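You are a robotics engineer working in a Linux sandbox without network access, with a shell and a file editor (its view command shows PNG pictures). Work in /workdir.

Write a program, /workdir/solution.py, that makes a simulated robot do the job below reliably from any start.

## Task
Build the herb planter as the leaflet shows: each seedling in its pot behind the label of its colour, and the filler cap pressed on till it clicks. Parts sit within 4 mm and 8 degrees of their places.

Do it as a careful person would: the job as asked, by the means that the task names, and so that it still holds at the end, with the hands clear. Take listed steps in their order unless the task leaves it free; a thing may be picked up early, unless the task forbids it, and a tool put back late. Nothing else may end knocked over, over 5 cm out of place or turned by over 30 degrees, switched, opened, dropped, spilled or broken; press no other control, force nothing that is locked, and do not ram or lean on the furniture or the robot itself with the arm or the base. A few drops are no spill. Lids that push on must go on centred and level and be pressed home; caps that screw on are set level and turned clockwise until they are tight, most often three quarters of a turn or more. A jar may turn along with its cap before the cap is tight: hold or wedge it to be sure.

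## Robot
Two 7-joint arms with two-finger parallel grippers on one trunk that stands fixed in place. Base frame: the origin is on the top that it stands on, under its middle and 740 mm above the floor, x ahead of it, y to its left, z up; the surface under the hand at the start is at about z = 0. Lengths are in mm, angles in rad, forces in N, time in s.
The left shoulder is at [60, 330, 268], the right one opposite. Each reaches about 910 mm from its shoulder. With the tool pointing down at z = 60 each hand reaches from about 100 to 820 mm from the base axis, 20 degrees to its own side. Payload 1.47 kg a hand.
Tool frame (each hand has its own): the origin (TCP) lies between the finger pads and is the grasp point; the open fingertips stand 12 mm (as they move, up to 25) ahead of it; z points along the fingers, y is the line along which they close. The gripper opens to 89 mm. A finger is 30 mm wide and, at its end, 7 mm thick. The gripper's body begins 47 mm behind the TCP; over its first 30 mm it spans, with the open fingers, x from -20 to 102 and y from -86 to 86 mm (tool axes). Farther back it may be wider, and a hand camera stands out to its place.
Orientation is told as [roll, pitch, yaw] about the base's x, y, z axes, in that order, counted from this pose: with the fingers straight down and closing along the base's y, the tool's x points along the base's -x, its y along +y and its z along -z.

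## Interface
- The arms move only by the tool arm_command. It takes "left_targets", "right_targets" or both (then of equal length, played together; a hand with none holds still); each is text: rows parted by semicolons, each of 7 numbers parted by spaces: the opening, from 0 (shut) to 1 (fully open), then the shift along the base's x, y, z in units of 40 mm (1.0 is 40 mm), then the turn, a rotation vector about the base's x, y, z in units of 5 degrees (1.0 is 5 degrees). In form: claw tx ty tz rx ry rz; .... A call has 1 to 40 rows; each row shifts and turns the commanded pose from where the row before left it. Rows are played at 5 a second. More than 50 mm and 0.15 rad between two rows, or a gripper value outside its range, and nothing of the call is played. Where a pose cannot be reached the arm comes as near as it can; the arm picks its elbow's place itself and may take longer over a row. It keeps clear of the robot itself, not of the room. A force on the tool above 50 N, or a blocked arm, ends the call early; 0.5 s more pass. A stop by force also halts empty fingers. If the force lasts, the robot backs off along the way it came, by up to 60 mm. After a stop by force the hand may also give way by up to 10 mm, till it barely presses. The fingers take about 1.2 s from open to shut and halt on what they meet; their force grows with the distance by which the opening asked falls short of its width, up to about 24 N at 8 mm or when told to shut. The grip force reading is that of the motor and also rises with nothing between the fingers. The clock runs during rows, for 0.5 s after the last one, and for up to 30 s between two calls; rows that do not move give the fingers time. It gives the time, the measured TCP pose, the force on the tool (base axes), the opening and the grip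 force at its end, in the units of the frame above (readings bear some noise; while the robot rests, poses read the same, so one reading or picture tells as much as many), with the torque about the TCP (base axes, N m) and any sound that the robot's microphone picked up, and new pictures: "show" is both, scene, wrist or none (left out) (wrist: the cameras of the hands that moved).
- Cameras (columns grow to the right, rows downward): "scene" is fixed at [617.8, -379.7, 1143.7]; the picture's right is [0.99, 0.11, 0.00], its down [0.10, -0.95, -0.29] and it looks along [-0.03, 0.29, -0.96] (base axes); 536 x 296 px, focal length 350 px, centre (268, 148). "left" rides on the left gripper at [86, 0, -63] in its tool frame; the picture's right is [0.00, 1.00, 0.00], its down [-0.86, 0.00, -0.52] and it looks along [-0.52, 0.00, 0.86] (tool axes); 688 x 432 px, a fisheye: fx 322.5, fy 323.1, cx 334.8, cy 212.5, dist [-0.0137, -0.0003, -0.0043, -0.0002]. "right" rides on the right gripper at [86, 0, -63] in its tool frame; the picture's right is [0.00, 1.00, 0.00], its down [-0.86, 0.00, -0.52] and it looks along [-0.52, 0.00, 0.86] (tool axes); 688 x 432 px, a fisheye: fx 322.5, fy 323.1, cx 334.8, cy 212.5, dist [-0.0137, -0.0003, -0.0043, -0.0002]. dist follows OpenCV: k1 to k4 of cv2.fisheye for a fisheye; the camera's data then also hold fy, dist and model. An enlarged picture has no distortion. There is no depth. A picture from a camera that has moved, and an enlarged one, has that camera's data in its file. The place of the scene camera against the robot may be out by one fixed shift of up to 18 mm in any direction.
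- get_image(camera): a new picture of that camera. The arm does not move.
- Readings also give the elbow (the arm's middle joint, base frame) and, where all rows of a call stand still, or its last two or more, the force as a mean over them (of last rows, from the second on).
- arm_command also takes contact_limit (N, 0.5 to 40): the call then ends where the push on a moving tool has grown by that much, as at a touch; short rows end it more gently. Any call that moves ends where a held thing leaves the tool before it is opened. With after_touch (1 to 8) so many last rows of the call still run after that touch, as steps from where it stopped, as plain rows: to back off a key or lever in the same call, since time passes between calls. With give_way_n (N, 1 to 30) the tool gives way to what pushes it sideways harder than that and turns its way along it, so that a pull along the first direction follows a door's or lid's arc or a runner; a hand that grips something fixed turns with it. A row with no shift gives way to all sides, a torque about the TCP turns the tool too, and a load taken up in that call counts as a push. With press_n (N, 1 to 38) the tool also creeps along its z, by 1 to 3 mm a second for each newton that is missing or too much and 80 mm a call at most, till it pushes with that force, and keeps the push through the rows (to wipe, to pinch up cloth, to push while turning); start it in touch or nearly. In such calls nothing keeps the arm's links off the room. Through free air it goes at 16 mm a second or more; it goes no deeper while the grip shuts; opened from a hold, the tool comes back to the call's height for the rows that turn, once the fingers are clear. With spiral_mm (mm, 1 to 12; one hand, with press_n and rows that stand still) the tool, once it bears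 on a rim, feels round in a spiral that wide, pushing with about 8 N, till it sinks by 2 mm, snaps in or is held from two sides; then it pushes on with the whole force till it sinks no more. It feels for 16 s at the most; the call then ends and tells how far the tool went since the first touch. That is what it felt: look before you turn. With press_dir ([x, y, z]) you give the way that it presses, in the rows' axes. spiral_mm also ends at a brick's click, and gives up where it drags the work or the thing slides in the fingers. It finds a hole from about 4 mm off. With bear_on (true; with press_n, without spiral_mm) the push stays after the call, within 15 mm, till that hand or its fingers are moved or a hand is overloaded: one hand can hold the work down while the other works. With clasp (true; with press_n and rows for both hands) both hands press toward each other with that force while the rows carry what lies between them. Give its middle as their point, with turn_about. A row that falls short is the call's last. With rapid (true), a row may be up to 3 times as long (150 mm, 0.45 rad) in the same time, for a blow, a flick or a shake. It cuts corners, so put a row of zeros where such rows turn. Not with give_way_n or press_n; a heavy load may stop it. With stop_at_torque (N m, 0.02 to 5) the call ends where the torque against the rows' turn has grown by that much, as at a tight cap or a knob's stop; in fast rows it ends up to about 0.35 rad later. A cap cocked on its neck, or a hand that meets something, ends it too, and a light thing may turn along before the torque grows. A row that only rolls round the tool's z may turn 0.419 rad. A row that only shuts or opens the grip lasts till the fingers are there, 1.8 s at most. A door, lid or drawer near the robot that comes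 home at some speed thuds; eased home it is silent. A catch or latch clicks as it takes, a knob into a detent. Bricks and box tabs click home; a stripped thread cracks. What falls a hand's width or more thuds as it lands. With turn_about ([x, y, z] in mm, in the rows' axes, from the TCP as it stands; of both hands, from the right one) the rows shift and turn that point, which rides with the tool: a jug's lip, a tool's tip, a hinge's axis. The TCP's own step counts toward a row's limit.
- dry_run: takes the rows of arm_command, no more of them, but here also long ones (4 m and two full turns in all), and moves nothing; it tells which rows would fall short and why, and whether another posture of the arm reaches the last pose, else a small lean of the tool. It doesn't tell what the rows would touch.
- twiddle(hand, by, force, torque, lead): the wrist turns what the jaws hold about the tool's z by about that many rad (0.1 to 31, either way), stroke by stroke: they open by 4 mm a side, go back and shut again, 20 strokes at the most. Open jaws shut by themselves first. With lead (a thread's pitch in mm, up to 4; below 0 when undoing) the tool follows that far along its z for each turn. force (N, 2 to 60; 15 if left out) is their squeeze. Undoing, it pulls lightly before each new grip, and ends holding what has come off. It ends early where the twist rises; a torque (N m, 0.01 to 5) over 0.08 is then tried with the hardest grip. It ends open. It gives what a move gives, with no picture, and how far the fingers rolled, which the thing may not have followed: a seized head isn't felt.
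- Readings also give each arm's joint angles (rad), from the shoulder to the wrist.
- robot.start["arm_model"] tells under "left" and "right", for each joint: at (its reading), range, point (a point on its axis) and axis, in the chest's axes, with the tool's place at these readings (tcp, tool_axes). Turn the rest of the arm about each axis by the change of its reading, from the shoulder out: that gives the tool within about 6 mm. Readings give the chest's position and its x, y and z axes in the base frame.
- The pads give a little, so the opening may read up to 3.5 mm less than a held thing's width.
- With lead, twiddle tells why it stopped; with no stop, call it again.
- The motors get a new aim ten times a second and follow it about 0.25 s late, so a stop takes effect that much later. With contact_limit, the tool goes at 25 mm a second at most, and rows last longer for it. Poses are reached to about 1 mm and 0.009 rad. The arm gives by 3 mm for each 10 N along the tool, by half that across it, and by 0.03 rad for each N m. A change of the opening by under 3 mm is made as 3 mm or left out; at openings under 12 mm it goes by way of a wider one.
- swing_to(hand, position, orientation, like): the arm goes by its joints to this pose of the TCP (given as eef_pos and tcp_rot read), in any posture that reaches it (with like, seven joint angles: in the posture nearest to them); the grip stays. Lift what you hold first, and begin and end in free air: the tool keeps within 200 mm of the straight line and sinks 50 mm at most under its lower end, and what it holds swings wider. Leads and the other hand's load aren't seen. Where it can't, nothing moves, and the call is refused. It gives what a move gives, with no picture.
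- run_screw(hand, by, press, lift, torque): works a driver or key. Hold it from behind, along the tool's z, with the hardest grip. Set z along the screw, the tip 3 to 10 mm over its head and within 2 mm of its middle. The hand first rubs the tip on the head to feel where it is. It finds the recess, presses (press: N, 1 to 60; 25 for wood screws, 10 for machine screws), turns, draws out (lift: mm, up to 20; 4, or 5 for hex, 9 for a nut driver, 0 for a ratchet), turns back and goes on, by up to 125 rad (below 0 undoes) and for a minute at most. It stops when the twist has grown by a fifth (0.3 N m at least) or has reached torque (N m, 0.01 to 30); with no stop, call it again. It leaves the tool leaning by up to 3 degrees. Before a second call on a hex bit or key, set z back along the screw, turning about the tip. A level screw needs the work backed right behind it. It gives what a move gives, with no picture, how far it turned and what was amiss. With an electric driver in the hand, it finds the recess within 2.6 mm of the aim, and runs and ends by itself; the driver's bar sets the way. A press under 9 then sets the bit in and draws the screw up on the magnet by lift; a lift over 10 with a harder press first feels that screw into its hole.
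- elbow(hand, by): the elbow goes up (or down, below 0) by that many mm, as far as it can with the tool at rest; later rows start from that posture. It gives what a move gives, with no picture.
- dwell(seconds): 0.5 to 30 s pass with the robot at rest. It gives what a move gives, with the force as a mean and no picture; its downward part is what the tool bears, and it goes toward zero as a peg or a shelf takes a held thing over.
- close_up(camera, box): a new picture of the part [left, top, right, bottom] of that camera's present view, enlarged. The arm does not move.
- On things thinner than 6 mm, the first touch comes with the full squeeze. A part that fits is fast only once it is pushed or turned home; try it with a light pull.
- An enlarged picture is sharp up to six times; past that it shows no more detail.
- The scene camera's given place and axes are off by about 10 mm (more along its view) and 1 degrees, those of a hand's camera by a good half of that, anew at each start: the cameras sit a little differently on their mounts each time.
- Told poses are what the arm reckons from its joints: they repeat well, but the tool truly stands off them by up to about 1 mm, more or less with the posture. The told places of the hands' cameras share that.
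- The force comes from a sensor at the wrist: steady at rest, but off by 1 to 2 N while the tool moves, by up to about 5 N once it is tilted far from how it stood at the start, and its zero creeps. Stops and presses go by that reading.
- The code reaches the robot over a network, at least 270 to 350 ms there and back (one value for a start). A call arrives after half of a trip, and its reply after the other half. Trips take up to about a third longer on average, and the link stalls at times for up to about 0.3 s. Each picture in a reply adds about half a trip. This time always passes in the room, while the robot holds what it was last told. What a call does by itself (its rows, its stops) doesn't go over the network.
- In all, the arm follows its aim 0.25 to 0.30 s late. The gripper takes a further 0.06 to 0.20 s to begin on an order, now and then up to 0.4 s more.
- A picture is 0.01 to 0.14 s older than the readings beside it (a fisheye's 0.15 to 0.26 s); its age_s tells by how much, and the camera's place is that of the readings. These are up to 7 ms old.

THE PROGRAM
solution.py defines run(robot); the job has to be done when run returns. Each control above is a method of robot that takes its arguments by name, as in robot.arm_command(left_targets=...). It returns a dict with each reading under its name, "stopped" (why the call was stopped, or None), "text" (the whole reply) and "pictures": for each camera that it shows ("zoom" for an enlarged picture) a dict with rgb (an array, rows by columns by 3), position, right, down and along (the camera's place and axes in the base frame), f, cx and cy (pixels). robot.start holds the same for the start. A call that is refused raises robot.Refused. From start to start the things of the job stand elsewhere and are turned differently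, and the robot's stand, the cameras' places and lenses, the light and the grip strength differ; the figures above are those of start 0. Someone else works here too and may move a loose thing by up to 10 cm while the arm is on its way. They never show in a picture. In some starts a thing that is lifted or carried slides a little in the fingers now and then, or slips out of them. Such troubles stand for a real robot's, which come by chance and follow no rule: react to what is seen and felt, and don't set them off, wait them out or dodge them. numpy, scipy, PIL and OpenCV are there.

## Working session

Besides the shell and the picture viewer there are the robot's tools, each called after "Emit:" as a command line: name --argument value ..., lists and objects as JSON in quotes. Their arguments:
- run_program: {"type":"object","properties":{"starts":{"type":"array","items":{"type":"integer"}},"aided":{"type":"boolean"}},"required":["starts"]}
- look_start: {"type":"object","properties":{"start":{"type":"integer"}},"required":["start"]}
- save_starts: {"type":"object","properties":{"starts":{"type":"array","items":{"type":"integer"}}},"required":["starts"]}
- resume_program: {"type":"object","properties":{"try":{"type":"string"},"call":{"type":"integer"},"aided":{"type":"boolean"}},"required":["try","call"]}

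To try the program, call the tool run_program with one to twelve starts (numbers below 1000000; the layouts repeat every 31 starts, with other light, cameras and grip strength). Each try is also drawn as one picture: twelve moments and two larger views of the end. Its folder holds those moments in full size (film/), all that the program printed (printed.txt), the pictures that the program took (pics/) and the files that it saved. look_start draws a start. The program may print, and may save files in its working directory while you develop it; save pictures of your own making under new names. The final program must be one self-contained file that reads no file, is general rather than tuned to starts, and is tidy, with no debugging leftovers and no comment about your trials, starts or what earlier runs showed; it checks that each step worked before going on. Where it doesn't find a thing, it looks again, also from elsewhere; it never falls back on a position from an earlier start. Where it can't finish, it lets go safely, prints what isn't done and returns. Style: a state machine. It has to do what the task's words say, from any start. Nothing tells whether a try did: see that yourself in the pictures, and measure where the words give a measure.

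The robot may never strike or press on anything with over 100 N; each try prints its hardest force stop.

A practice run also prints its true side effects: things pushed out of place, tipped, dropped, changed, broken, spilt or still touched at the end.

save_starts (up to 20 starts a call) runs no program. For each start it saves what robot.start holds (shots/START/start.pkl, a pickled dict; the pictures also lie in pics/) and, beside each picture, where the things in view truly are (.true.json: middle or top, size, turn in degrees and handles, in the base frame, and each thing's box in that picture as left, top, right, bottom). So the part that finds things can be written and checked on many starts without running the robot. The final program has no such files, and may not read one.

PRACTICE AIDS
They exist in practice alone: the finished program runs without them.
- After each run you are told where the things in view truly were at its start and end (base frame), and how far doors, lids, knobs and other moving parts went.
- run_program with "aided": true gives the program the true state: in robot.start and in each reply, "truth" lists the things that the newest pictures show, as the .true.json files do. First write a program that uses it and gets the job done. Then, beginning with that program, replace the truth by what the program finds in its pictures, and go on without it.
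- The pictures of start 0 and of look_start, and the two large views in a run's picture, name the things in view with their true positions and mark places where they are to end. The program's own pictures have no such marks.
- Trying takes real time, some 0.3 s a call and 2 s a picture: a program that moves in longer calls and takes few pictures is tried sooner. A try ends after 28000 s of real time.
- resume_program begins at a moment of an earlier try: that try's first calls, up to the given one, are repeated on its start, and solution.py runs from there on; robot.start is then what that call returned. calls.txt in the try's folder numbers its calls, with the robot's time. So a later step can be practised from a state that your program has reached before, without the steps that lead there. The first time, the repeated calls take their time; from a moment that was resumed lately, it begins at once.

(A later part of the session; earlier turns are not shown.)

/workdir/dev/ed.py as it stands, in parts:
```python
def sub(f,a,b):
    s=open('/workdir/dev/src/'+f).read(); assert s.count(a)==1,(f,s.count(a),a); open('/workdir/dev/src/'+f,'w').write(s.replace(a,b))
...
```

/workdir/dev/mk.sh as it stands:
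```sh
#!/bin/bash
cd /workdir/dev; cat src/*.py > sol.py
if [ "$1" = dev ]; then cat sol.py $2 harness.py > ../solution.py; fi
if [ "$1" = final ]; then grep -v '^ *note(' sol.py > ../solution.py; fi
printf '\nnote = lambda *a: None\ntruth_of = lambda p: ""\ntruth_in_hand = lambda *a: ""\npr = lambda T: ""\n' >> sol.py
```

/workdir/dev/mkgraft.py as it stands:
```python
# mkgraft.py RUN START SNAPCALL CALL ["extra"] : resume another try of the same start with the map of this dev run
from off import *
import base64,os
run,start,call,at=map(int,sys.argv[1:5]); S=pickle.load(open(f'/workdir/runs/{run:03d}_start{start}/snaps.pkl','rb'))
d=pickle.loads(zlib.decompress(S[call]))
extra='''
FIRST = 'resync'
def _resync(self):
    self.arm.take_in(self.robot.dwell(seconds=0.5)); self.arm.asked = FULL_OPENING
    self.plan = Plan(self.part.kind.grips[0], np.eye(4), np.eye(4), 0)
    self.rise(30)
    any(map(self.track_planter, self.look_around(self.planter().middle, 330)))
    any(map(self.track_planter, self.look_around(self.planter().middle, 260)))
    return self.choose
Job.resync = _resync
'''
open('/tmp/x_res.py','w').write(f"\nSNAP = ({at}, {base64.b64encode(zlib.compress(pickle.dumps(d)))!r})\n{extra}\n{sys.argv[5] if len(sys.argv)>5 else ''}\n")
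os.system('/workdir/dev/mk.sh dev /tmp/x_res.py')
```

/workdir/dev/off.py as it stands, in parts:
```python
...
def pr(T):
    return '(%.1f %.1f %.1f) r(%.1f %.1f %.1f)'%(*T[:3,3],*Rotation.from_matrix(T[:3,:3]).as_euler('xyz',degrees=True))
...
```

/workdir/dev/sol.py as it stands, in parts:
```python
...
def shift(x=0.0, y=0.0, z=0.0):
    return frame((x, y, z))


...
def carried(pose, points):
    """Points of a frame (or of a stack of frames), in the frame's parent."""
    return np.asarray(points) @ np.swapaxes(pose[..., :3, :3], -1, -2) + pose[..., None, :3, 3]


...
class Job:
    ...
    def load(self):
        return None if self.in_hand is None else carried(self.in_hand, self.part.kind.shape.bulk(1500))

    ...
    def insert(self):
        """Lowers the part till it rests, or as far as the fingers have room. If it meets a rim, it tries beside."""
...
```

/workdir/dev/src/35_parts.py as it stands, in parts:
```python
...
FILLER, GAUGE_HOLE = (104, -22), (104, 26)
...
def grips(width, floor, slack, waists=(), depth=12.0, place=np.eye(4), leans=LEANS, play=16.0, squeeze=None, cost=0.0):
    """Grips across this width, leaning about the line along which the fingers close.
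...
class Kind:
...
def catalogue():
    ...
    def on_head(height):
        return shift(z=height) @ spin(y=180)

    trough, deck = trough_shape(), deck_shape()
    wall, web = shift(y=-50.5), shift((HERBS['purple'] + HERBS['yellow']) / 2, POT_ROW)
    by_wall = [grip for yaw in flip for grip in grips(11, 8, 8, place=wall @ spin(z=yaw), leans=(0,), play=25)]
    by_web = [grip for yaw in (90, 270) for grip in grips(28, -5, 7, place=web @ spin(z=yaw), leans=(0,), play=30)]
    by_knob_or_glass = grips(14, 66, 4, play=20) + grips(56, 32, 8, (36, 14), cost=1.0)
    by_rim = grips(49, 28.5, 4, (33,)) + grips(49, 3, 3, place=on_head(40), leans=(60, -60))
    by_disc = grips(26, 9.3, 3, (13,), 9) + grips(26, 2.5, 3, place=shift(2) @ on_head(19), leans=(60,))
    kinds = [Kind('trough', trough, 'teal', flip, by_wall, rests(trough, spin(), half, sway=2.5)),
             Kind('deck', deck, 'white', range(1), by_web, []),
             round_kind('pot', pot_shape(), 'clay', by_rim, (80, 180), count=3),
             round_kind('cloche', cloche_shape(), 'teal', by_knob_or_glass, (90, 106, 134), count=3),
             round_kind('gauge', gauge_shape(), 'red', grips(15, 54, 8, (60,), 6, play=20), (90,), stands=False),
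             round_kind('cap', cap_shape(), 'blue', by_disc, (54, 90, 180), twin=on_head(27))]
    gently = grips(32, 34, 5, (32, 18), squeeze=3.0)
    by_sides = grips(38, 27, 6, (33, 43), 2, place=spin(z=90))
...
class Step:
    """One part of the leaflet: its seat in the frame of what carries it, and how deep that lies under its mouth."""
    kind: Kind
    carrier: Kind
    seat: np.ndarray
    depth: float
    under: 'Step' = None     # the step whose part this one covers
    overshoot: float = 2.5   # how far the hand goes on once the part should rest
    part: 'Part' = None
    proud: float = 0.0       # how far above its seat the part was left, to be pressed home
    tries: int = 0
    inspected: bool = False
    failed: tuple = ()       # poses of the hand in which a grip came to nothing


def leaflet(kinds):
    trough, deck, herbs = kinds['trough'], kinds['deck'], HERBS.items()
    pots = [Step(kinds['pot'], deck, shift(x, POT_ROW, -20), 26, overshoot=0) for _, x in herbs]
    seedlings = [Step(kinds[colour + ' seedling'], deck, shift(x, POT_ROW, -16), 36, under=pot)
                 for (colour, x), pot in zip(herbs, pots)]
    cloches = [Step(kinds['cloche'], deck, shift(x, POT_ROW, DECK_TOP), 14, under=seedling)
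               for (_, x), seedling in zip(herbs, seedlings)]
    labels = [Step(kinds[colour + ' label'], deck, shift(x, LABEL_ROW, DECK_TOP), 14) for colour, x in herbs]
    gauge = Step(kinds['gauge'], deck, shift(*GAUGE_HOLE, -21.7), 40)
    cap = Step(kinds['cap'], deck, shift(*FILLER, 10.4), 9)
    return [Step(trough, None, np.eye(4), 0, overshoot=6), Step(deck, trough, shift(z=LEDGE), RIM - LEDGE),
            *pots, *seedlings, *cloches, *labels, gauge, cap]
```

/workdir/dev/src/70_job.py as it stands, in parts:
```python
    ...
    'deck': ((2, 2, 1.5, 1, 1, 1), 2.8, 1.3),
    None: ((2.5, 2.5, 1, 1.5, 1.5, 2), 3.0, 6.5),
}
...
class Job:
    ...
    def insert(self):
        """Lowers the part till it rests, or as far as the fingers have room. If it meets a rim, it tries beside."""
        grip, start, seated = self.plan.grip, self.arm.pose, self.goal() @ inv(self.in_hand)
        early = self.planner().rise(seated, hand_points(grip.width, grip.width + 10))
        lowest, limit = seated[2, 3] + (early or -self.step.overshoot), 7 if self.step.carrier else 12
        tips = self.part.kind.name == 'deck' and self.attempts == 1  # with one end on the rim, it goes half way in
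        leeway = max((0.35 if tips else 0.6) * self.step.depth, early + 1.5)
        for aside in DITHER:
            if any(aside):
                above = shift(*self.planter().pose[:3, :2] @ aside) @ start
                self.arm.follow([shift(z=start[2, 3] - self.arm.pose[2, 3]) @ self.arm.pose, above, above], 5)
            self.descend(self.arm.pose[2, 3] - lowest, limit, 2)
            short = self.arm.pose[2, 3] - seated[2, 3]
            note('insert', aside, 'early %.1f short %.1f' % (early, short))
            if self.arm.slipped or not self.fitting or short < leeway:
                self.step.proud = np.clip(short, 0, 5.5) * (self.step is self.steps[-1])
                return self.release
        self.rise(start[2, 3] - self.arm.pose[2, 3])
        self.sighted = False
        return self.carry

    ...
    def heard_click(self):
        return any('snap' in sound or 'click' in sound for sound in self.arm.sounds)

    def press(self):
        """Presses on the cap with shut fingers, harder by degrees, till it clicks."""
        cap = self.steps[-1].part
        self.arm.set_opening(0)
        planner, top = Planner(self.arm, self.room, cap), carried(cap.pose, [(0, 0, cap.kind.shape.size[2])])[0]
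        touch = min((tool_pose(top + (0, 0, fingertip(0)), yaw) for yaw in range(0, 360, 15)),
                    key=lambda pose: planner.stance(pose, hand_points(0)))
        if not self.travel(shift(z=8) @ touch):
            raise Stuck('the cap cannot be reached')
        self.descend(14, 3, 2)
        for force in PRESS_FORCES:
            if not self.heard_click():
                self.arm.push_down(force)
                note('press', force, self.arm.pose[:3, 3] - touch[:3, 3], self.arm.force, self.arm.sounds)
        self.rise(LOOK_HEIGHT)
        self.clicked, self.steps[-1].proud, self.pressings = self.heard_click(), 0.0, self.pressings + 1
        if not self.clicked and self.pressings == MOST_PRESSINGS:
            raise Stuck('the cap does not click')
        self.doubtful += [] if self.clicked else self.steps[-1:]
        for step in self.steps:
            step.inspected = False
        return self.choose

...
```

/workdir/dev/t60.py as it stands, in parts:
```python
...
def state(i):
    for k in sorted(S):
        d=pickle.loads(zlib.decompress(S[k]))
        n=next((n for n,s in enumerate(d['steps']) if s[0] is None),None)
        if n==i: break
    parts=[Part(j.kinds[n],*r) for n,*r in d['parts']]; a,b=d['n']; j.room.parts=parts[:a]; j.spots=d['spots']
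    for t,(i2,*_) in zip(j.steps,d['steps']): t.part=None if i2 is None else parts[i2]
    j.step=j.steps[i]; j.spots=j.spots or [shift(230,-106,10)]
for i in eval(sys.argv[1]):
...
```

```bash
cd /workdir/dev; cat > /tmp/e.py <<'E'
from ed import *
sub('35_parts.py',"place=on_head(40), leans=(60, -60))","place=on_head(40), leans=(-60,))")
sub('35_parts.py',"grips(26, 2.5, 3, place=shift(2) @ on_head(19), leans=(60,))","grips(26, 2.5, 3, place=shift(-2) @ on_head(19), leans=(-60,))")
E
PYTHONPATH=. python3 /tmp/e.py; sed -i "s/j.spots=j.spots or \[shift(230,-106,10)\]/j.spots=j.spots or [frame(j.room.loose(j.step.kind)[0].pose[:3,3])]/" t60.py; ./mk.sh; python3 t60.py "[2,15]" | grep -v " 0 ("; python3 - <<'E'
import sys; sys.path.insert(0,'/workdir/dev')
from off import *
K=catalogue()
for g in K['cap'].grips[-1:]+K['pot'].grips[-1:]:
    print(pr(g.pose), carried(g.pose,[(-15,0,25),(15,0,25),(86,0,-63)]).round(1).tolist())
E
```

```text
pot 80 (430, -60, 10) seat(c2.9 lean 34/44 rise 0.0/0.0) 0s
pot 80 (687, -205, 0) to 0(c10.1 lean 20/59 rise 0.0/0.0) seat(c0.2 lean 0/0 rise 0.0/0.0) 1s
pot 80 (330, -130, 10) to 0(c10.5 lean 20/59 rise 0.0/0.0) seat(c0.2 lean 0/0 rise 0.0/0.0) 1s
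pot 80 (520, 60, 10) seat(c2.8 lean 34/45 rise 0.0/0.0) 0s
pot 180 (430, -60, 10) to 80(c6.3 lean 59/40 rise 0.0/0.0) to 80(c2.0 lean 9/9 rise 0.0/0.0) seat(c5.2 lean 34/44 rise 0.0/0.0) 5s
pot 180 (687, -205, 0) to 80(c6.4 lean 59/40 rise 0.0/0.0) to 80(c2.0 lean 9/9 rise 0.0/0.0) seat(c5.2 lean 34/44 rise 0.0/0.0) 5s
pot 180 (330, -130, 10) to 80(c7.3 lean 59/40 rise 0.0/0.0) to 80(c1.8 lean 9/9 rise 0.0/0.0) seat(c3.4 lean 35/45 rise 0.0/0.0) 5s
pot 180 (520, 60, 10) to 80(c6.3 lean 59/40 rise 0.0/0.0) to 80(c2.0 lean 9/9 rise 0.0/0.0) seat(c5.2 lean 34/44 rise 0.0/0.0) 5s
cap 54 (430, -60, 10) seat(c2.0 lean 34/19 rise 0.0/0.0) 0s
cap 54 (687, -205, 0) seat(c3.0 lean 8/45 rise 0.0/0.2) 0s
cap 54 (330, -130, 10) seat(c2.3 lean 8/45 rise 0.0/0.2) 0s
cap 54 (520, 60, 10) seat(c1.9 lean 8/45 rise 0.0/0.2) 0s
cap 90 (430, -60, 10) to 53(c2.4 lean 29/5 rise 0.0/0.0) seat(c1.9 lean 23/29 rise 0.0/0.0) 10s
cap 90 (687, -205, 0) to 53(c7.1 lean 33/6 rise 4.1/0.0) seat(c1.9 lean 23/29 rise 0.0/0.0) 10s
cap 90 (330, -130, 10) to 54(c8.1 lean 33/6 rise 4.1/0.0) seat(c1.9 lean 23/30 rise 0.0/0.0) 10s
cap 90 (520, 60, 10) to 53(c2.2 lean 29/5 rise 0.0/0.0) seat(c1.9 lean 23/29 rise 0.0/0.0) 10s
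cap 180 (430, -60, 10) to 89(c6.8 lean 59/30 rise 0.5/3.4) to 54(c6.4 lean 33/6 rise 4.5/0.0) seat(c1.9 lean 23/30 rise 0.0/0.0) 21s
cap 180 (687, -205, 0) to 89(c6.8 lean 59/30 rise 0.5/3.4) to 54(c6.4 lean 33/5 rise 4.5/0.0) seat(c1.9 lean 24/30 rise 0.0/0.0) 21s
cap 180 (330, -130, 10) to 89(c7.2 lean 59/30 rise 0.5/3.4) to 54(c6.4 lean 33/5 rise 4.5/0.0) seat(c1.9 lean 24/30 rise 0.0/0.0) 22s
cap 180 (520, 60, 10) to 89(c6.7 lean 59/30 rise 0.5/3.4) to 54(c2.1 lean 30/5 rise 0.0/0.0) seat(c1.9 lean 24/30 rise 0.0/0.0) 21s
(-15.1 0.0 -8.2) r(0.0 60.0 0.0) [[-0.9, 0.0, 17.3], [14.1, 0.0, -8.7], [-26.6, 0.0, -114.1]]
(-11.2 0.0 13.4) r(0.0 60.0 0.0) [[3.0, 0.0, 38.9], [18.0, 0.0, 12.9], [-22.7, 0.0, -92.5]]
```

```bash
cd /workdir/dev; python3 mkgraft.py 39 55 396 383
```

```text
(no output)
```

Emit:
resume_program --try "035_start55" --call 383

```text
start 55: the program ran to its end; ended at 939 s after 111 calls; force stops 0; side effects: none; picture: runs/041_start55/film.png
truly, at the start (base frame, mm): glazed trough middle [406.0, -166.0, 34.0], turned -58.0 degrees; planter deck middle [438.0, 50.0, 32.0], turned -1.0 degrees; clay herb pot middle [234.0, 84.0, 30.0], turned -1.0 degrees; sweet basil seedling middle [627.0, -19.0, 44.0], turned -1.0 degrees; sweet basil label middle [697.0, -115.0, 31.0], turned -1.0 degrees; herb cloche middle [144.0, 97.0, 50.0], turned 126.0 degrees; clay herb pot middle [232.0, -11.0, 30.0], turned -1.0 degrees; red perilla seedling middle [625.0, -114.0, 44.0], turned -1.0 degrees; red perilla label middle [701.0, 75.0, 31.0], turned -1.0 degrees; herb cloche middle [122.0, -8.0, 50.0], turned -1.0 degrees; clay herb pot middle [230.0, -106.0, 30.0], turned -1.0 degrees; golden marjoram seedling middle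 [629.0, 76.0, 44.0], turned -1.0 degrees; golden marjoram label middle [699.0, -20.0, 31.0], turned -1.0 degrees; herb cloche middle [120.0, -103.0, 50.0], turned -1.0 degrees; water gauge middle [773.0, 28.0, 48.0], turned -1.0 degrees; filler cap middle [782.0, -68.0, 20.0], turned 81.0 degrees
truly, at the end (base frame, mm): glazed trough middle [425.0, -269.0, 25.0], turned 0.0 degrees; planter deck middle [426.0, -269.0, 52.0], turned 0.0 degrees; clay herb pot middle [401.0, -255.0, 42.0], turned 11.0 degrees; sweet basil seedling middle [331.0, -255.0, 60.0], turned -40.0 degrees; sweet basil label middle [331.0, -307.0, 69.0], turned 0.0 degrees; herb cloche middle [331.0, -254.0, 88.0], turned 127.0 degrees; clay herb pot middle [331.0, -255.0, 42.0], turned -9.0 degrees; red perilla seedling middle [402.0, -255.0, 60.0], turned -1.0 degrees; red perilla label middle [400.0, -307.0, 69.0], turned 0.0 degrees; herb cloche middle [402.0, -255.0, 88.0], turned -3.0 degrees; clay herb pot middle [469.0, -254.0, 42.0], turned 31.0 degrees; golden marjoram seedling middle [470.0, -254.0, 60.0], turned 2.0 degrees; golden marjoram label middle [471.0, -305.0, 69.0], turned 0.0 degrees; herb cloche middle [470.0, -254.0, 88.0], turned 0.0 degrees; water gauge middle [529.0, -243.0, 58.0], turned -16.0 degrees; filler cap middle [530.0, -291.0, 62.0], turned -78.0 degrees
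The cap does not sit as it should.
The herb planter is built.
calls 111 clock 939.1 cpu 26 MB 298 limits [(-1, -1), (-1, -1), (-1, -1)]
```

```bash
cd /workdir/dev; grep -vE "feel|still|free|planter|> (align|insert|lift|carry|grasp|release|approach)|both" ../runs/041_start55/trace.txt | cut -c1-190 | head -150
```

```text
[383    0s p0] > _resync
[392  739s p2] > choose
[393  739s p2] plan cap [782. -66.  20.] cost 1.9 w 26 take (776.4 -71.6 48.9) r(0.1 30.0 -135.0) leave (526.2 -296.7 90.0) r(-0.1 29.9 -105.2) 35
[396  747s p3] look (780.5 -64.1 9.8) r(-0.0 -0.0 0.0) E0.03 C0.00 
[396  747s p3] search cap 1 1 []
[396  747s p3] > choose
[396  747s p3] > search
[403  761s p5] way up 1.37
[403  761s p5] way up 1.36
[403  761s p5] way up 1.37
[403  761s p5] patch cap [ 688.79 -204.28   13.  ] 0.56
[403  761s p5] search cap 1 2 [(array([ 687., -205.,    9.]), 180, np.float64(0.79))]
[403  761s p5] > choose
[404  761s p5] detour cap [ 687. -205.    9.] cost 6.8 w 26 take (683.1 -219.8 27.1) r(-0.0 60.0 -105.0) leave (242.5 101.1 37.4) r(0.0 -30.0 -120.0) 0
[408  787s p6] way up 1.39
[408  787s p6] look (686.6 -205.7 18.7) r(180.0 -0.0 -180.0) E0.76 C0.72 
[410  790s p7] way up 1.45
[410  790s p7] look (686.7 -205.2 18.5) r(180.0 0.0 -180.0) E0.76 C0.84 
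[410  790s p7] way up 1.41
[412  795s p7] descend 30.9 left 0.2 F [-1.3 -0.7  2. ]  None
[414  798s p7] shut 25.9 21.3 F [-1.3 -0.5  2.2] off [-0.21 -1.24  0.21]
[415  798s p8] held (-0.0 0.2 0.4) r(-0.2 -0.0 0.0) E0.70 C0.90 
[417  800s p9] in hand best E0.75 C0.88 (0.0 0.0 0.0) r(0.0 0.0 0.0)  
[420  808s p10] in hand best E0.57 C0.40 (-0.0 0.0 0.0) r(0.0 0.0 0.0)  
[420  808s p10] miss [-0.65 -0.62 -9.59] askew 0.4
[422  810s p11] in hand best E0.58 C0.40 (-0.0 0.0 -0.0) r(0.0 0.0 0.0)  
[422  810s p11] miss [ 0.16 -0.14 -0.35] askew 0.4
[424  813s p11] descend 2.8 left -0.7 F [0.7 0.7 0.4]  None
[424  813s p11] insert (0, 0) early 2.9 short 2.2
[426  817s p11] > check
[427  817s p12] check cap (0.9 2.2 -1.4) r(1.2 -0.6 -0.0) off 2.6 E0.67 C0.81 
[427  817s p12] > choose
[428  817s p12] plan cap [233.  88.  23.] cost 6.7 w 26 take (226.9 76.2 41.6) r(-0.0 43.9 -119.1) leave (537.5 -305.6 74.9) r(0.1 -45.0 119.8) 2
[431  824s p13] look (237.7 96.4 22.8) r(90.0 -30.0 -28.4) E0.56 C0.91 
[433  827s p14] look (237.7 96.7 22.9) r(90.0 -30.0 -28.5) E0.54 C0.93 
[435  832s p14] descend 36.6 left -0.8 F [-1.1 -0.8  1.6]  None
[437  835s p14] shut 25.6 26.0 F [-1.  -0.6  1.8] off [-0.36 -0.67 -1.04]
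[438  835s p15] held (0.2 0.7 0.3) r(0.3 -0.2 -0.0) E0.45 C0.95 
[440  837s p16] in hand best E0.48 C0.90 (-0.0 0.0 0.0) r(-0.0 0.0 -0.0)  
[443  848s p17] in hand best E0.60 C0.28 (-0.0 -0.0 0.0) r(-0.0 0.0 0.0)  
[443  848s p17] miss [ 0.46 -1.96 -8.23] askew 0.4
[445  851s p18] in hand best E0.57 C0.23 (0.0 -0.0 0.0) r(0.0 0.0 -0.0)  
[445  851s p18] miss [ 0.77 -0.7   0.01] askew 0.3
[447  854s p18] descend 5.1 left -0.4 F [-0.4 -0.3  1. ]  None
[447  854s p18] insert (0, 0) early 8.4 short 8.1
[449  858s p18] > check
[450  858s p19] way up 1.25
[450  858s p19] check cap (0.5 0.4 21.0) r(-179.2 -0.8 180.0) off 2.0 E0.48 C0.77 
[453  864s p20] way up 1.11
[453  864s p20] check cap (-0.2 -0.3 -4.3) r(-0.6 0.7 -0.0) off 4.3 E0.70 C0.89 
[456  870s p21] way up 1.07
[456  870s p21] check cap (0.5 -0.2 -3.4) r(-0.2 0.2 -0.0) off 3.4 E0.76 C0.90 
[456  870s p21] The cap does not sit as it should.
[456  870s p21] way up 1.08
[456  870s p21] way up 1.1
[456  870s p21] patch cap [ 529.68 -288.25   67.  ] 0.9
[456  870s p21] patch cap [ 520.68 -288.25   43.  ] 0.13
[456  870s p21] patch cap [ 538.68 -300.25   88.  ] 0.11
[456  870s p21] patch cap [ 574.68 -288.25  133.  ] 0.07
[456  870s p21] search cap 1 3 [(array([ 528., -289.,   63.]), 0, np.float64(0.76))]
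[456  870s p21] > choose
[457  870s p21] plan cap [ 528. -289.   63.] cost 0.1 w 26 take (528.4 -289.1 87.9) r(-0.2 -0.4 135.0) leave (529.1 -288.9 87.2) r(0.0 -0.0 135.0) 103
[460  877s p22] way up 1.03
[460  877s p22] look (527.9 -288.3 52.1) r(0.6 0.9 0.0) E0.78 C0.85 
[462  879s p23] way up 0.93
[462  879s p23] look (527.7 -288.5 52.6) r(0.3 0.3 0.0) E0.79 C0.90 
[462  879s p23] way up 0.98
[464  884s p23] descend 21.6 left -0.2 F [ 0.4 -0.2  1. ]  None
[466  887s p23] shut 25.6 21.1 F [ 0.3 -0.5  0.9] off [ 0.14 -0.44 -0.39]
[467  887s p24] held (0.2 -0.1 0.2) r(0.1 -0.0 0.0) E0.68 C0.90 
[469  889s p25] in hand best E0.65 C0.91 (0.0 0.0 -0.0) r(-0.0 0.0 -0.0)  
[471  892s p26] in hand best E0.61 C0.91 (0.0 0.0 0.0) r(0.0 0.0 -0.0)  
[471  892s p26] miss [-0.19 -1.09 -8.92] askew 0.3
[473  894s p27] in hand best E0.62 C0.93 (0.0 0.0 0.0) r(-0.0 0.0 -0.0)  
[473  894s p27] miss [ 0.11 -0.36 -0.12] askew 0.4
[475  898s p27] descend 16.5 left 7.4 F [ 0.2 -0.3  0.8] stopped in row 8 (right hand): the force on the tool changed by as muc None
[475  898s p27] insert (0, 0) early 0.0 short 4.9
[477  902s p27] > check
[478  902s p28] way up 1.13
[478  902s p28] check cap (0.5 -0.7 -2.0) r(-0.3 -0.4 0.0) off 2.1 E0.69 C0.77 
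[478  902s p28] > choose
[478  902s p28] > press
[482  913s p28] descend 14 left 4.5 F [ 0.1 -0.4  1.6] stopped in row 8 (right hand): the force on the tool changed by as muc None
[483  915s p28] press 10 [ 0.55  0.36 -2.15] [-3.  -0.5 10.2] []
[484  917s p28] press 18 [ 0.65  0.36 -2.35] [-6.2 -0.2 17.5] []
[485  919s p28] press 26 [ 1.55  0.56 -3.65] [-8.6  0.9 26. ] ['snap']
[486  921s p28] > choose
[486  921s p28] > inspect
[493  936s p30] check cloche (-1.8 2.2 0.7) r(1.5 2.0 0.0) off 1.5 E0.59 C0.73 
[493  936s p30] check cloche (1.9 0.2 0.8) r(-0.1 -0.1 0.0) off 2.0 E0.58 C0.60 
[493  936s p30] check cloche (0.3 1.6 1.0) r(-0.1 -0.5 0.0) off 1.9 E0.61 C0.58 
[493  936s p30] check green label (0.5 -0.6 -0.2) r(2.6 0.1 0.1) off 1.6 E0.51 C0.71 
[493  936s p30] check purple label (0.3 -0.3 -0.0) r(2.5 0.2 0.2) off 1.2 E0.58 C0.56 
[493  936s p30] check yellow label (1.2 0.8 0.1) r(-2.9 -0.4 0.3) off 2.1 E0.60 C0.69 
[493  936s p30] check gauge (0.1 -0.0 -0.0) r(-0.5 -0.4 0.0) off 0.3 E0.71 C0.83 
[493  936s p30] > choose
[493  936s p30] > leave
[494  939s p30] calls 111 clock 939.1 cpu 26 MB 298 limits [(-1, -1), (-1, -1), (-1, -1)]
```

```bash
cd /workdir/runs; for f in 0[23]*/trace.txt; do awk -v f=$f '/insert \(/{ins=$0} /way up/{w=$NF} /check cap/{sub(/.*early/,"early",ins); s=$0; sub(/.*check cap/,"",s); print substr(f,1,11), ins, s, w}' $f; done | cut -c1-140 | tail -50
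```

```text
024_start15 early 0.0 short 1.9  (0.2 0.3 -0.6) r(0.0 0.7 -0.0) off 0.8 E0.75 C0.89  
024_start16 early 0.0 short -0.1  (-0.0 0.0 -0.3) r(-0.3 0.9 -0.0) off 0.3 E0.74 C0.90  
024_start17 early 0.0 short 0.8  (-0.1 -0.4 -0.5) r(-0.1 1.0 -0.0) off 0.6 E0.76 C0.90  
024_start18 early 0.0 short 1.1  (-0.2 0.4 -0.4) r(0.1 1.2 0.0) off 0.6 E0.74 C0.91  
024_start19 early 0.0 short 1.4  (0.2 0.3 -0.1) r(-0.0 1.0 -0.0) off 0.5 E0.76 C0.89  
026_start20 early 0.0 short 1.3  (-0.0 0.2 -0.3) r(-0.1 0.9 -0.0) off 0.4 E0.77 C0.91 truth [534.0, -295.0, 63.0] yaw -60.0 tilt 0 
026_start21 early 0.0 short 0.9  (0.1 0.3 -0.9) r(0.0 1.0 -0.0) off 1.0 E0.73 C0.92 truth [533.0, -300.0, 63.0] yaw -14.0 tilt 0 
026_start24 early 0.0 short -0.9  (-0.7 -0.3 -0.8) r(-0.8 1.3 -0.0) off 1.0 E0.86 C0.94 truth [531.0, -295.0, 63.0] yaw 112.0 tilt 0 
026_start25 early 0.0 short 1.0  (0.2 0.1 -0.2) r(0.0 1.2 0.0) off 0.4 E0.79 C0.88 truth [542.0, -293.0, 63.0] yaw 26.0 tilt 0 
027_start20 early 0.0 short 0.5  (0.4 0.2 -0.6) r(-0.2 1.0 -0.0) off 0.8 E0.77 C0.91  
027_start21 early 0.0 short 1.4  (-0.2 0.5 -1.2) r(-0.1 0.8 0.0) off 1.3 E0.74 C0.90  
027_start26 early 0.0 short 0.9  (0.3 -0.4 -0.5) r(-0.1 0.6 0.0) off 0.7 E0.79 C0.90  
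027_start27 early 0.0 short 1.4  (-0.2 0.1 -0.6) r(0.0 0.5 -0.0) off 0.6 E0.77 C0.91  
027_start28 early 0.0 short 1.5  (0.7 -0.0 -0.5) r(0.1 0.2 -0.0) off 0.9 E0.80 C0.93  
027_start29 early 0.0 short 0.9  (0.4 -0.1 -0.4) r(0.1 1.1 -0.0) off 0.7 E0.76 C0.90  
027_start30 early 0.0 short 1.0  (0.1 -0.8 -0.4) r(-0.4 0.1 -0.0) off 0.9 E0.80 C0.90  
028_start25 early 0.0 short 4.9  (0.7 -0.3 -1.3) r(0.1 1.1 0.0) off 1.6 E0.72 C0.77  
030_start42 early 0.0 short 0.7  (0.3 0.3 -0.2) r(-0.0 0.9 -0.0) off 0.6 E0.78 C0.90 truth [538.0, -302.0, 63.0] yaw -45.0 tilt 0 
032_start42 early 0.0 short 0.1  (-0.4 0.3 0.1) r(0.1 0.4 0.0) off 0.4 E0.89 C0.92 truth [620.0, -118.0, 20.0] yaw 0.0 tilt 0 
032_start42 early 0.0 short 1.5  (0.5 0.8 -0.8) r(0.1 0.2 0.0) off 1.2 E0.77 C0.89 truth [538.0, -301.0, 63.0] yaw 1.0 tilt 0 
039_start55 early 0.0 short 4.8  (-0.6 -0.2 -1.4) r(-0.8 0.9 -0.0) off 1.5 E0.78 C0.86  1.08
039_start56 early 0.0 short 1.7  (0.3 -0.3 -0.8) r(-0.7 1.0 -0.0) off 1.0 E0.74 C0.89  0.99
039_start60 early 0.0 short 5.4  (0.6 -0.5 -1.9) r(0.2 0.2 -0.0) off 2.1 E0.66 C0.83  1.08
039_start64 early 0.0 short 0.7  (-0.1 -0.7 -0.8) r(-0.4 0.8 -0.0) off 1.0 E0.77 C0.89  1.02
039_start65 early 0.0 short 2.1  (-0.5 -0.2 -0.9) r(-0.3 0.9 -0.0) off 1.0 E0.75 C0.91  1.04
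039_start66 early 0.0 short 1.9  (0.6 0.4 -0.7) r(-0.1 0.8 -0.0) off 1.1 E0.76 C0.89  1.01
```

```bash
cd /workdir/dev; cat > /tmp/e.py <<'E'
from ed import *
sub('70_job.py',"""                self.step.proud = np.clip(short, 0, 5.5) * (self.step is self.steps[-1])
""","")
sub('70_job.py',"self.clicked, self.steps[-1].proud, self.pressings = self.heard_click(), 0.0, self.pressings + 1","self.clicked, self.pressings = self.heard_click(), self.pressings + 1")
sub('70_job.py',"""    None: ((2.5""","""    'cap': ((2.5, 2.5, 2, 1.5, 1.5, 2), 3.5, 6.5),
    None: ((2.5""")
sub('35_parts.py',"""    part: 'Part' = None
    proud: float = 0.0       # how far above its seat the part was left, to be pressed home
""","""    proud: float = 0.0       # how far above its seat the part stays till it is pressed home
    part: 'Part' = None
""")
sub('35_parts.py',"shift(*FILLER, 10.4), 9)","shift(*FILLER, 10.4), 9, proud=2)")
E
PYTHONPATH=. python3 /tmp/e.py; grep -n proud src/*; python3 mkgraft.py 39 60 164 163 "MORE=3"; sed -n 218,226p ../runs/039_start60/trace.txt | cut -c1-150
```

```text
src/35_parts.py:201:    proud: float = 0.0       # how far above its seat the part stays till it is pressed home
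src/35_parts.py:217:    cap = Step(kinds['cap'], deck, shift(*FILLER, 10.4), 9, proud=2)
src/70_job.py:593:            match, right = self.sits_right(part, shift(z=self.step.proud) @ self.goal(), views[-2:])
[164  309s p49] > choose
[164  309s p49] > inspect
[171  326s p51] planter (427.0 -277.9 41.0) r(0.3 -0.0 0.3) E0.70 C0.95
[171  326s p51] planter (426.8 -277.8 41.3) r(0.0 -0.1 0.1) E0.73 C0.94
[171  326s p51] check pot (1.0 -0.7 -0.6) r(-0.3 -0.8 0.0) off 1.1 E0.72 C0.86 
[171  326s p51] check pot (0.7 -0.6 -0.5) r(-0.2 -0.6 0.0) off 0.8 E0.70 C0.82 
[171  326s p51] check pot (-0.1 0.2 -0.3) r(-0.0 0.5 -0.0) off 0.3 E0.71 C0.74 
[171  326s p51] > choose
[172  326s p51] plan green seedling [621. -22.  43.] cost 0.7 w 32 take (620.9 -22.5 68.2) r(-0.0 0.1 -135.0) leave (332.3 -264.5 83.9) r(0.1 0.1 -134
```

Emit:
resume_program --try "035_start60" --call 163

```text
start 60: the program ran to its end; ended at 540 s after 129 calls; force stops 0; side effects: none; picture: runs/042_start60/film.png
truly, at the start (base frame, mm): glazed trough middle [430.0, -96.0, 35.0], turned 0.0 degrees; planter deck middle [430.0, 41.0, 32.0], turned 0.0 degrees; clay herb pot middle [225.0, 71.0, 30.0], turned 0.0 degrees; sweet basil seedling middle [620.0, -24.0, 44.0], turned 0.0 degrees; sweet basil label middle [692.0, -119.0, 31.0], turned 0.0 degrees; herb cloche middle [196.0, 154.0, 45.0], turned 88.0 degrees; clay herb pot middle [225.0, -24.0, 30.0], turned 0.0 degrees; red perilla seedling middle [620.0, -119.0, 44.0], turned 0.0 degrees; red perilla label middle [692.0, 71.0, 31.0], turned 0.0 degrees; herb cloche middle [103.0, 73.0, 50.0], turned 82.0 degrees; clay herb pot middle [225.0, -119.0, 30.0], turned 0.0 degrees; golden marjoram seedling middle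 [620.0, 71.0, 44.0], turned 0.0 degrees; golden marjoram label middle [692.0, -24.0, 31.0], turned 0.0 degrees; herb cloche middle [119.0, -211.0, 40.0], turned -53.0 degrees; water gauge middle [765.0, 26.0, 48.0], turned 0.0 degrees; filler cap middle [765.0, -74.0, 20.0], turned 0.0 degrees
truly, at the end (base frame, mm): glazed trough middle [426.0, -281.0, 25.0], turned 0.0 degrees; planter deck middle [426.0, -281.0, 52.0], turned 0.0 degrees; clay herb pot middle [401.0, -267.0, 42.0], turned -4.0 degrees; sweet basil seedling middle [333.0, -269.0, 60.0], turned -1.0 degrees; sweet basil label middle [692.0, -119.0, 31.0], turned 0.0 degrees; herb cloche middle [196.0, 154.0, 45.0], turned 88.0 degrees; clay herb pot middle [332.0, -268.0, 42.0], turned -27.0 degrees; red perilla seedling middle [401.0, -268.0, 60.0], turned -1.0 degrees; red perilla label middle [692.0, 71.0, 31.0], turned 0.0 degrees; herb cloche middle [103.0, 73.0, 50.0], turned 82.0 degrees; clay herb pot middle [472.0, -268.0, 42.0], turned -34.0 degrees; golden marjoram seedling middle [471.0, -268.0, 60.0], turned -2.0 degrees; golden marjoram label middle [692.0, -24.0, 31.0], turned 0.0 degrees; herb cloche middle [119.0, -211.0, 40.0], turned -53.0 degrees; water gauge middle [765.0, 26.0, 48.0], turned 0.0 degrees; filler cap middle [765.0, -74.0, 20.0], turned 0.0 degrees
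The pot does not sit as it should.
Not done: cloche, cloche, cloche, green label, purple label, yellow label, gauge, cap, the cap's click
calls 129 clock 539.9 cpu 22 MB 284 limits [(-1, -1), (-1, -1), (-1, -1)]
```

```bash
cd /workdir/dev; grep -vE "feel|still|free|planter|> (align|insert|lift|carry|grasp|release|approach)|both" ../runs/042_start60/trace.txt | cut -c1-190 | head -120
```

```text
[163    0s p0] > _resync
[172  323s p2] > choose
[172  323s p2] > inspect
[179  337s p4] check pot (-0.5 0.1 -0.5) r(-0.3 -0.9 0.0) off 0.9 E0.72 C0.88 
[179  337s p4] check pot (-1.6 1.0 2.0) r(0.2 1.2 0.0) off 2.5 E0.17 C0.84 
[179  337s p4] check pot (0.8 -1.2 0.0) r(-0.3 0.6 -0.0) off 1.5 E0.70 C0.74 
[179  337s p4] > choose
[179  337s p4] > check_again
[180  340s p4] > check
[181  340s p5] check pot (-1.1 -1.7 0.7) r(-0.3 -0.3 0.0) off 2.1 E0.20 C0.85 
[185  346s p6] check pot (-1.4 -2.3 0.6) r(-1.0 0.5 -0.0) off 2.4 E0.17 C0.85 
[188  352s p7] check pot (-0.5 2.6 1.4) r(0.9 -0.6 -0.0) off 2.8 E0.15 C0.84 
[188  352s p7] The pot does not sit as it should.
[188  352s p7] patch pot [ 399.01 -267.11   55.  ] 0.91
[188  352s p7] patch pot [ 474.01 -402.11   79.  ] 0.63
[188  352s p7] patch pot [ 426.01 -405.11   70.  ] 0.55
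[188  352s p7] patch pot [ 513.01 -405.11   49.  ] 0.54
[188  352s p7] search pot 1 3 [(array([ 399., -266.,   55.]), 34, np.float64(0.67))]
[188  352s p7] > choose
[189  352s p7] plan pot [ 399. -266.   55.] cost 1.1 w 49 take (384.7 -266.3 87.8) r(0.1 4.2 179.9) leave (407.3 -263.3 76.4) r(-0.1 -29.9 -149.8) 34
[191  362s p8] look (410.2 -266.5 38.1) r(-0.1 34.2 179.9) E0.68 C0.90 
[193  365s p9] look (410.0 -266.6 38.9) r(-0.1 34.0 180.0) E0.72 C0.93 
[195  370s p9] descend 30.9 left -0.3 F [-0.5 -0.4 -1. ]  None
[197  372s p9] shut 48.0 27.6 F [-0.4 -0.3 -0.7] off [ 0.63 -1.14 -0.13]
[198  372s p10] held (0.2 0.2 -0.1) r(0.0 0.0 -0.0) E0.64 C0.94 
[200  374s p11] in hand best E0.59 C0.99 (-0.0 0.0 -0.0) r(0.0 0.0 0.0)  
[202  379s p12] in hand best E0.59 C0.97 (0.0 -0.0 0.0) r(0.0 0.0 -0.0)  
[202  379s p12] miss [-0.97 -0.45 -9.67] askew 0.1
[204  382s p13] in hand best E0.61 C0.98 (-0.0 -0.0 0.0) r(-0.0 0.0 -0.0)  
[204  382s p13] miss [-0.78 -0.14 -0.82] askew 0.3
[206  388s p13] descend 31.1 left 1.1 F [-0.4 -0.3 -1.5]  None
[206  388s p13] insert (0, 0) early 0.0 short 1.1
[208  392s p13] > check
[209  392s p14] check pot (1.0 -0.0 -0.7) r(-0.1 0.0 -0.0) off 1.2 E0.82 C0.95 
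[209  392s p14] > choose
[210  392s p14] plan green seedling [621. -22.  43.] cost 0.7 w 32 take (620.9 -22.5 68.2) r(-0.0 0.1 -135.0) leave (332.1 -266.9 83.6) r(-0.1 0.1 -135.0) 145
[212  397s p15] look (620.6 -22.9 9.6) r(0.0 -0.0 -0.0) E0.82 C0.86 
[214  400s p16] look (620.4 -23.0 9.5) r(0.0 -0.0 -0.0) E0.83 C0.87 
[216  405s p16] descend 45.0 left -0.6 F [-0.5  0.  -0.3]  None
[218  408s p16] shut 29.1 1.9 F [-0.6 -0.1  0.2] off [ 0.27 -0.44 -0.15]
[219  408s p17] held (0.3 0.3 0.2) r(0.4 -0.2 -0.0) E0.85 C0.56 
[221  410s p18] in hand best E0.82 C0.52 (0.0 0.0 0.0) r(-0.0 0.0 0.0)  
[223  415s p19] in hand best E0.68 C0.64 (0.0 -0.0 -0.0) r(0.0 0.0 0.0)  
[223  415s p19] miss [-0.37 -1.25 -8.18] askew 0.5
[225  417s p20] in hand best E0.70 C0.64 (-0.0 0.0 0.0) r(-0.0 0.0 0.0)  
[225  417s p20] miss [ 0.26 -0.1  -0.42] askew 0.5
[227  424s p20] descend 39.0 left 0.5 F [-1.  -0.3  3.3]  None
[227  424s p20] insert (0, 0) early 2.3 short 2.8
[229  428s p20] > check
[230  428s p21] check green seedling (1.3 -1.5 0.1) r(-0.3 0.1 -0.0) off 1.9 E0.66 C0.86 
[230  428s p21] > choose
[230  428s p21] > inspect
[237  444s p23] check pot (0.5 -0.4 -0.4) r(-0.4 -0.9 0.0) off 0.5 E0.70 C0.78 
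[237  444s p23] check pot (1.0 -1.3 -0.2) r(-0.2 0.6 -0.0) off 1.7 E0.70 C0.76 
[237  444s p23] check green seedling (0.9 -1.5 -0.2) r(-0.0 0.4 0.0) off 1.9 E0.62 C0.84 
[237  444s p23] > choose
[238  444s p23] plan purple seedling [ 621. -117.   44.] cost 0.4 w 32 take (621.1 -117.4 68.9) r(-0.0 -0.1 165.0) leave (401.1 -267.0 83.9) r(-0.0 0.0 165.0) 171
[241  452s p24] look (620.8 -117.8 9.6) r(0.0 0.0 -0.0) E0.84 C0.90 
[243  455s p25] look (620.6 -118.1 9.4) r(0.0 -0.0 -0.0) E0.85 C0.86 
[245  460s p25] descend 44.8 left 0.2 F [-0.4 -0.3 -0.7]  None
[247  463s p25] shut 29.1 1.8 F [-0.1  0.2  0.5] off [-0.5  -0.35  0.48]
[248  463s p26] held (0.2 0.1 0.4) r(0.3 -0.2 -0.0) E0.80 C0.36 
[250  465s p27] in hand best E0.82 C0.42 (0.0 0.0 -0.0) r(0.0 0.0 0.0)  
[252  469s p28] in hand best E0.63 C0.55 (0.0 -0.0 -0.0) r(0.0 0.0 0.0)  
[252  469s p28] miss [-0.3  -1.06 -9.13] askew 0.3
[254  471s p29] in hand best E0.64 C0.52 (-0.0 -0.0 -0.0) r(-0.0 0.0 -0.0)  
[254  471s p29] miss [ 0.18 -0.07  0.04] askew 0.3
[256  478s p29] descend 39.8 left 0.8 F [-1.4  0.5  2.7]  None
[256  478s p29] insert (0, 0) early 1.5 short 2.3
[258  482s p29] > check
[259  482s p30] check purple seedling (0.6 -0.5 -0.0) r(-0.7 -0.0 0.0) off 0.6 E0.73 C0.88 
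[259  482s p30] > choose
[260  482s p30] plan yellow seedling [621.  72.  44.] cost 1.0 w 32 take (618.2 71.8 70.6) r(0.0 10.0 -165.0) leave (469.0 -267.6 86.1) r(-0.2 10.0 -165.0) 112
[262  488s p31] look (620.7 72.3 9.7) r(-0.0 0.0 -0.0) E0.79 C0.79 
[264  491s p32] look (620.6 72.1 9.6) r(0.0 -0.0 -0.0) E0.82 C0.80 
[266  496s p32] descend 45.2 left 0.1 F [ 0.   0.5 -0.5]  None
[268  499s p32] shut 37.6 0.7 F [-0.3  0.1 -0.7] off [-0.45  0.12 -0.05]
[269  501s p32] > back_off
[270  503s p32] > choose
[271  503s p32] plan yellow seedling [621.  72.  44.] cost 1.0 w 32 take (618.8 70.3 70.5) r(-0.0 10.0 -135.0) leave (469.7 -268.7 86.1) r(-0.1 10.1 -135.0) 112
[273  506s p33] look (620.5 72.8 9.6) r(0.0 -0.0 -0.0) E0.77 C0.80 
[275  509s p34] look (620.5 72.6 9.6) r(0.0 -0.0 -0.0) E0.84 C0.80 
[277  514s p34] descend 45.8 left -1.0 F [-0.4 -0.1 -0.3]  None
[279  517s p34] shut 29.1 1.8 F [ 0.  -0.1  0.1] off [-0.48 -0.62 -0.75]
[280  517s p35] held (0.3 -0.1 0.4) r(0.1 -0.2 0.0) E0.85 C0.63 
[282  519s p36] in hand best E0.86 C0.65 (-0.0 0.0 0.0) r(0.0 0.0 -0.0)  
[284  524s p37] in hand best E0.74 C0.75 (0.0 0.0 0.0) r(0.0 0.0 -0.0)  
[284  524s p37] miss [-0.23 -0.96 -9.3 ] askew 0.3
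[286  526s p38] in hand best E0.74 C0.76 (0.0 0.0 0.0) r(0.0 0.0 -0.0)  
[286  526s p38] miss [-0.38  0.37  0.58] askew 0.3
[288  533s p38] descend 38.3 left 1.0 F [-2.6 -0.8  3.6] stopped in row 20 (right hand): the force on the tool changed by as mu None
[288  533s p38] insert (0, 0) early 2.9 short 3.9
[290  537s p38] > check
[291  537s p39] check yellow seedling (0.4 0.2 0.0) r(0.6 0.2 -0.0) off 0.5 E0.68 C0.77 
[291  537s p39] > choose
[291  537s p39] > leave
[292  540s p39] Not done: cloche, cloche, cloche, green label, purple label, yellow label, gauge, cap, the cap's click
[292  540s p39] calls 129 clock 539.9 cpu 22 MB 284 limits [(-1, -1), (-1, -1), (-1, -1)]
```

```bash
cd /workdir/dev; python3 - <<'E'
import pickle
st,L=pickle.load(open('/workdir/runs/042_start60/log.pkl','rb'))
for i in list(range(265,270))+list(range(276,280))+list(range(215,219)):
    n,k,r=L[i-163]
    rows=k.get('right_targets','').split('; ')
    print(i+1,n,len(rows),rows[0][:60],'| w',r.get('right_gripper_width'),'g',r.get('right_grip_force'),'t',r.get('clock'),r.get('stopped'))
print(L[266-163][2]['text']); print(L[267-163][2]['text'])
E
grep -h " shut " ../runs/039*/trace.txt | awk '{for(i=1;i<=NF;i++) if($i=="shut") print $(i+1), $(i+2)}' | sort -n | awk '{printf "%s/%s ", $1,$2}'
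```

```text
266 arm_command 10 0.53933 0.00000 0.00000 -0.11312 0.00000 0.00000 0.00000 | w 48.0 g 0.0 t 496.1 None
267 arm_command 2 0.32584 0.00000 0.00000 0.00000 0.00000 0.00000 0.00000 | w 29.6 g 1.7 t 497.7 None
268 arm_command 1 0.32584 0.00000 0.00000 0.00000 0.00000 0.00000 0.00000 | w 37.6 g 0.7 t 499.0 stopped in row 1 (right hand): the held thing left the tool; the commanded pose is now the measured one
269 arm_command 2 0.53933 0.00000 0.00000 0.00000 0.00000 0.00000 0.00000 | w 47.6 g 0.2 t 500.9 None
270 arm_command 5 0.53933 0.00000 0.00000 0.31250 0.00000 0.00000 0.00000 | w 47.6 g 0.1 t 502.7 None
277 arm_command 10 0.53933 0.00000 0.00000 -0.11462 0.00000 0.00000 0.00000 | w 47.6 g 0.1 t 514.0 None
278 arm_command 2 0.32584 0.00000 0.00000 0.00000 0.00000 0.00000 0.00000 | w 29.1 g 1.6 t 515.6 None
279 arm_command 1 0.32584 0.00000 0.00000 0.00000 0.00000 0.00000 0.00000 | w 29.1 g 1.8 t 516.7 None
280 get_image 1  | w None g None t None None
216 arm_command 10 0.53933 0.00000 0.00000 -0.11262 0.00000 0.00000 0.00000 | w 48.4 g 0.1 t 405.1 None
217 arm_command 2 0.32584 0.00000 0.00000 0.00000 0.00000 0.00000 0.00000 | w 29.1 g 1.6 t 406.9 None
218 arm_command 1 0.32584 0.00000 0.00000 0.00000 0.00000 0.00000 0.00000 | w 29.1 g 1.9 t 408.0 None
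219 get_image 1  | w None g None t None None
clock: 497.7
left_eef_pos: [429.9, 409.8, 400.5]
left_tcp_rot: [-0.002, 0.0, -2.934]
left_contact_force: [0.3, -0.2, 0.1]
left_mean force: [0.25, -0.15, 0.15]
left_moment: [0.01, 0.04, -0.01]
left_gripper_width: 88.8
left_grip_force: 0.1
left_joint angles: [1.009, -0.567, -0.84, 1.836, -0.415, 1.698, 0.407]
left_elbow: [24.9, 459.2, 534.0]
right_eef_pos: [617.9, 71.2, 70.4]
right_tcp_rot: [0.003, 0.174, -2.878]
right_contact_force: [-0.2, 0.2, -0.4]
right_mean force: [-0.16, 0.24, -0.44]
right_moment: [-0.04, -0.09, -0.01]
right_gripper_width: 29.6
right_grip_force: 1.7
right_joint angles: [-1.913, -1.051, 2.218, 1.328, 0.852, 0.997, -0.033]
right_elbow: [189.7, -90.0, 386.0]
right joints allow a turn about the tool's z of: [3.142, -3.316]
chest position: [0.0, -0.1, 268.0]
chest axes: [[1.0, 0.0, 0.0], [0.0, 1.0, 0.0], [0.0, 0.0, 1.0]]
clock: 499.0
left_eef_pos: [429.9, 409.8, 400.5]
left_tcp_rot: [-0.002, 0.0, -2.934]
left_contact_force: [0.3, -0.2, 0.0]
left_mean force: [0.24, -0.13, 0.14]
left_moment: [0.02, 0.04, 0.0]
left_gripper_width: 88.8
left_grip_force: 0.0
left_joint angles: [1.009, -0.567, -0.84, 1.836, -0.415, 1.698, 0.407]
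left_elbow: [24.9, 459.2, 534.0]
right_eef_pos: [617.7, 71.6, 70.4]
right_tcp_rot: [0.004, 0.171, -2.882]
right_contact_force: [-0.3, 0.1, -0.7]
right_mean force: [-0.33, 0.18, -0.47]
right_moment: [0.01, -0.08, -0.01]
right_gripper_width: 37.6
right_grip_force: 0.7
right_joint angles: [-1.915, -1.052, 2.218, 1.325, 0.852, 1.002, -0.028]
right_elbow: [189.7, -90.0, 386.0]
right joints allow a turn about the tool's z of: [3.142, -3.316]
chest position: [0.0, -0.1, 268.0]
chest axes: [[1.0, 0.0, 0.0], [0.0, 1.0, 0.0], [0.0, 0.0, 1.0]]
stopped in row 1 (right hand): the held thing left the tool; the commanded pose is now the measured one
10.8/27.8 10.8/28.0 10.8/28.3 10.9/26.4 11.2/26.2 11.2/28.1 13.6/27.7 13.6/28.1 13.7/26.2 13.9/27.5 13.9/28.2 13.9/28.2 14.0/26.0 14.0/26.5 14.0/27.9 14.0/27.9 14.0/28.1 14.0/28.2 14.0/28.2 14.0/28.3 14.0/28.5 14.1/25.5 14.1/26.1 14.1/26.1 14.7/25.9 14.7/28.0 14.8/26.5 14.8/27.5 14.8/28.5 14.9/27.5 25.5/21.6 25.6/25.5 25.9/21.9 25.9/26.3 26.0/22.1 26.0/27.7 27.5/20.8 27.5/20.8 27.6/22.1 27.6/22.3 27.6/22.4 27.6/22.8 28.8/1.7 28.8/2.1 28.8/2.7 29.1/1.3 29.1/1.5 29.1/2.4 29.2/1.0 29.2/2.7 29.4/1.6 29.5/1.4 29.5/1.4 29.5/1.5 29.6/1.0 29.6/1.0 29.7/1.2 29.7/1.4 30.0/1.3 30.0/1.7 32.9/1.3 37.7/21.7 37.9/22.4 37.9/22.6 37.9/27.4 38.0/20.9 38.0/20.9 38.0/21.4 38.0/22.3 38.0/22.3 38.0/22.5 38.0/23.3 38.0/23.5 38.0/27.6 38.1/21.3 38.1/22.3 38.1/22.7 38.1/23.1 38.1/24.6 38.4/21.3 48.6/20.5 48.6/21.3 48.6/22.4 48.6/22.4 48.6/22.7 48.6/25.8 48.7/22.3 48.7/22.4 48.7/22.6 48.8/21.0 48.8/21.1 48.8/21.8 48.8/22.2 48.8/22.5 48.8/22.6 48.8/22.7 48.8/22.9 48.8/23.1 54.7/25.0 
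```

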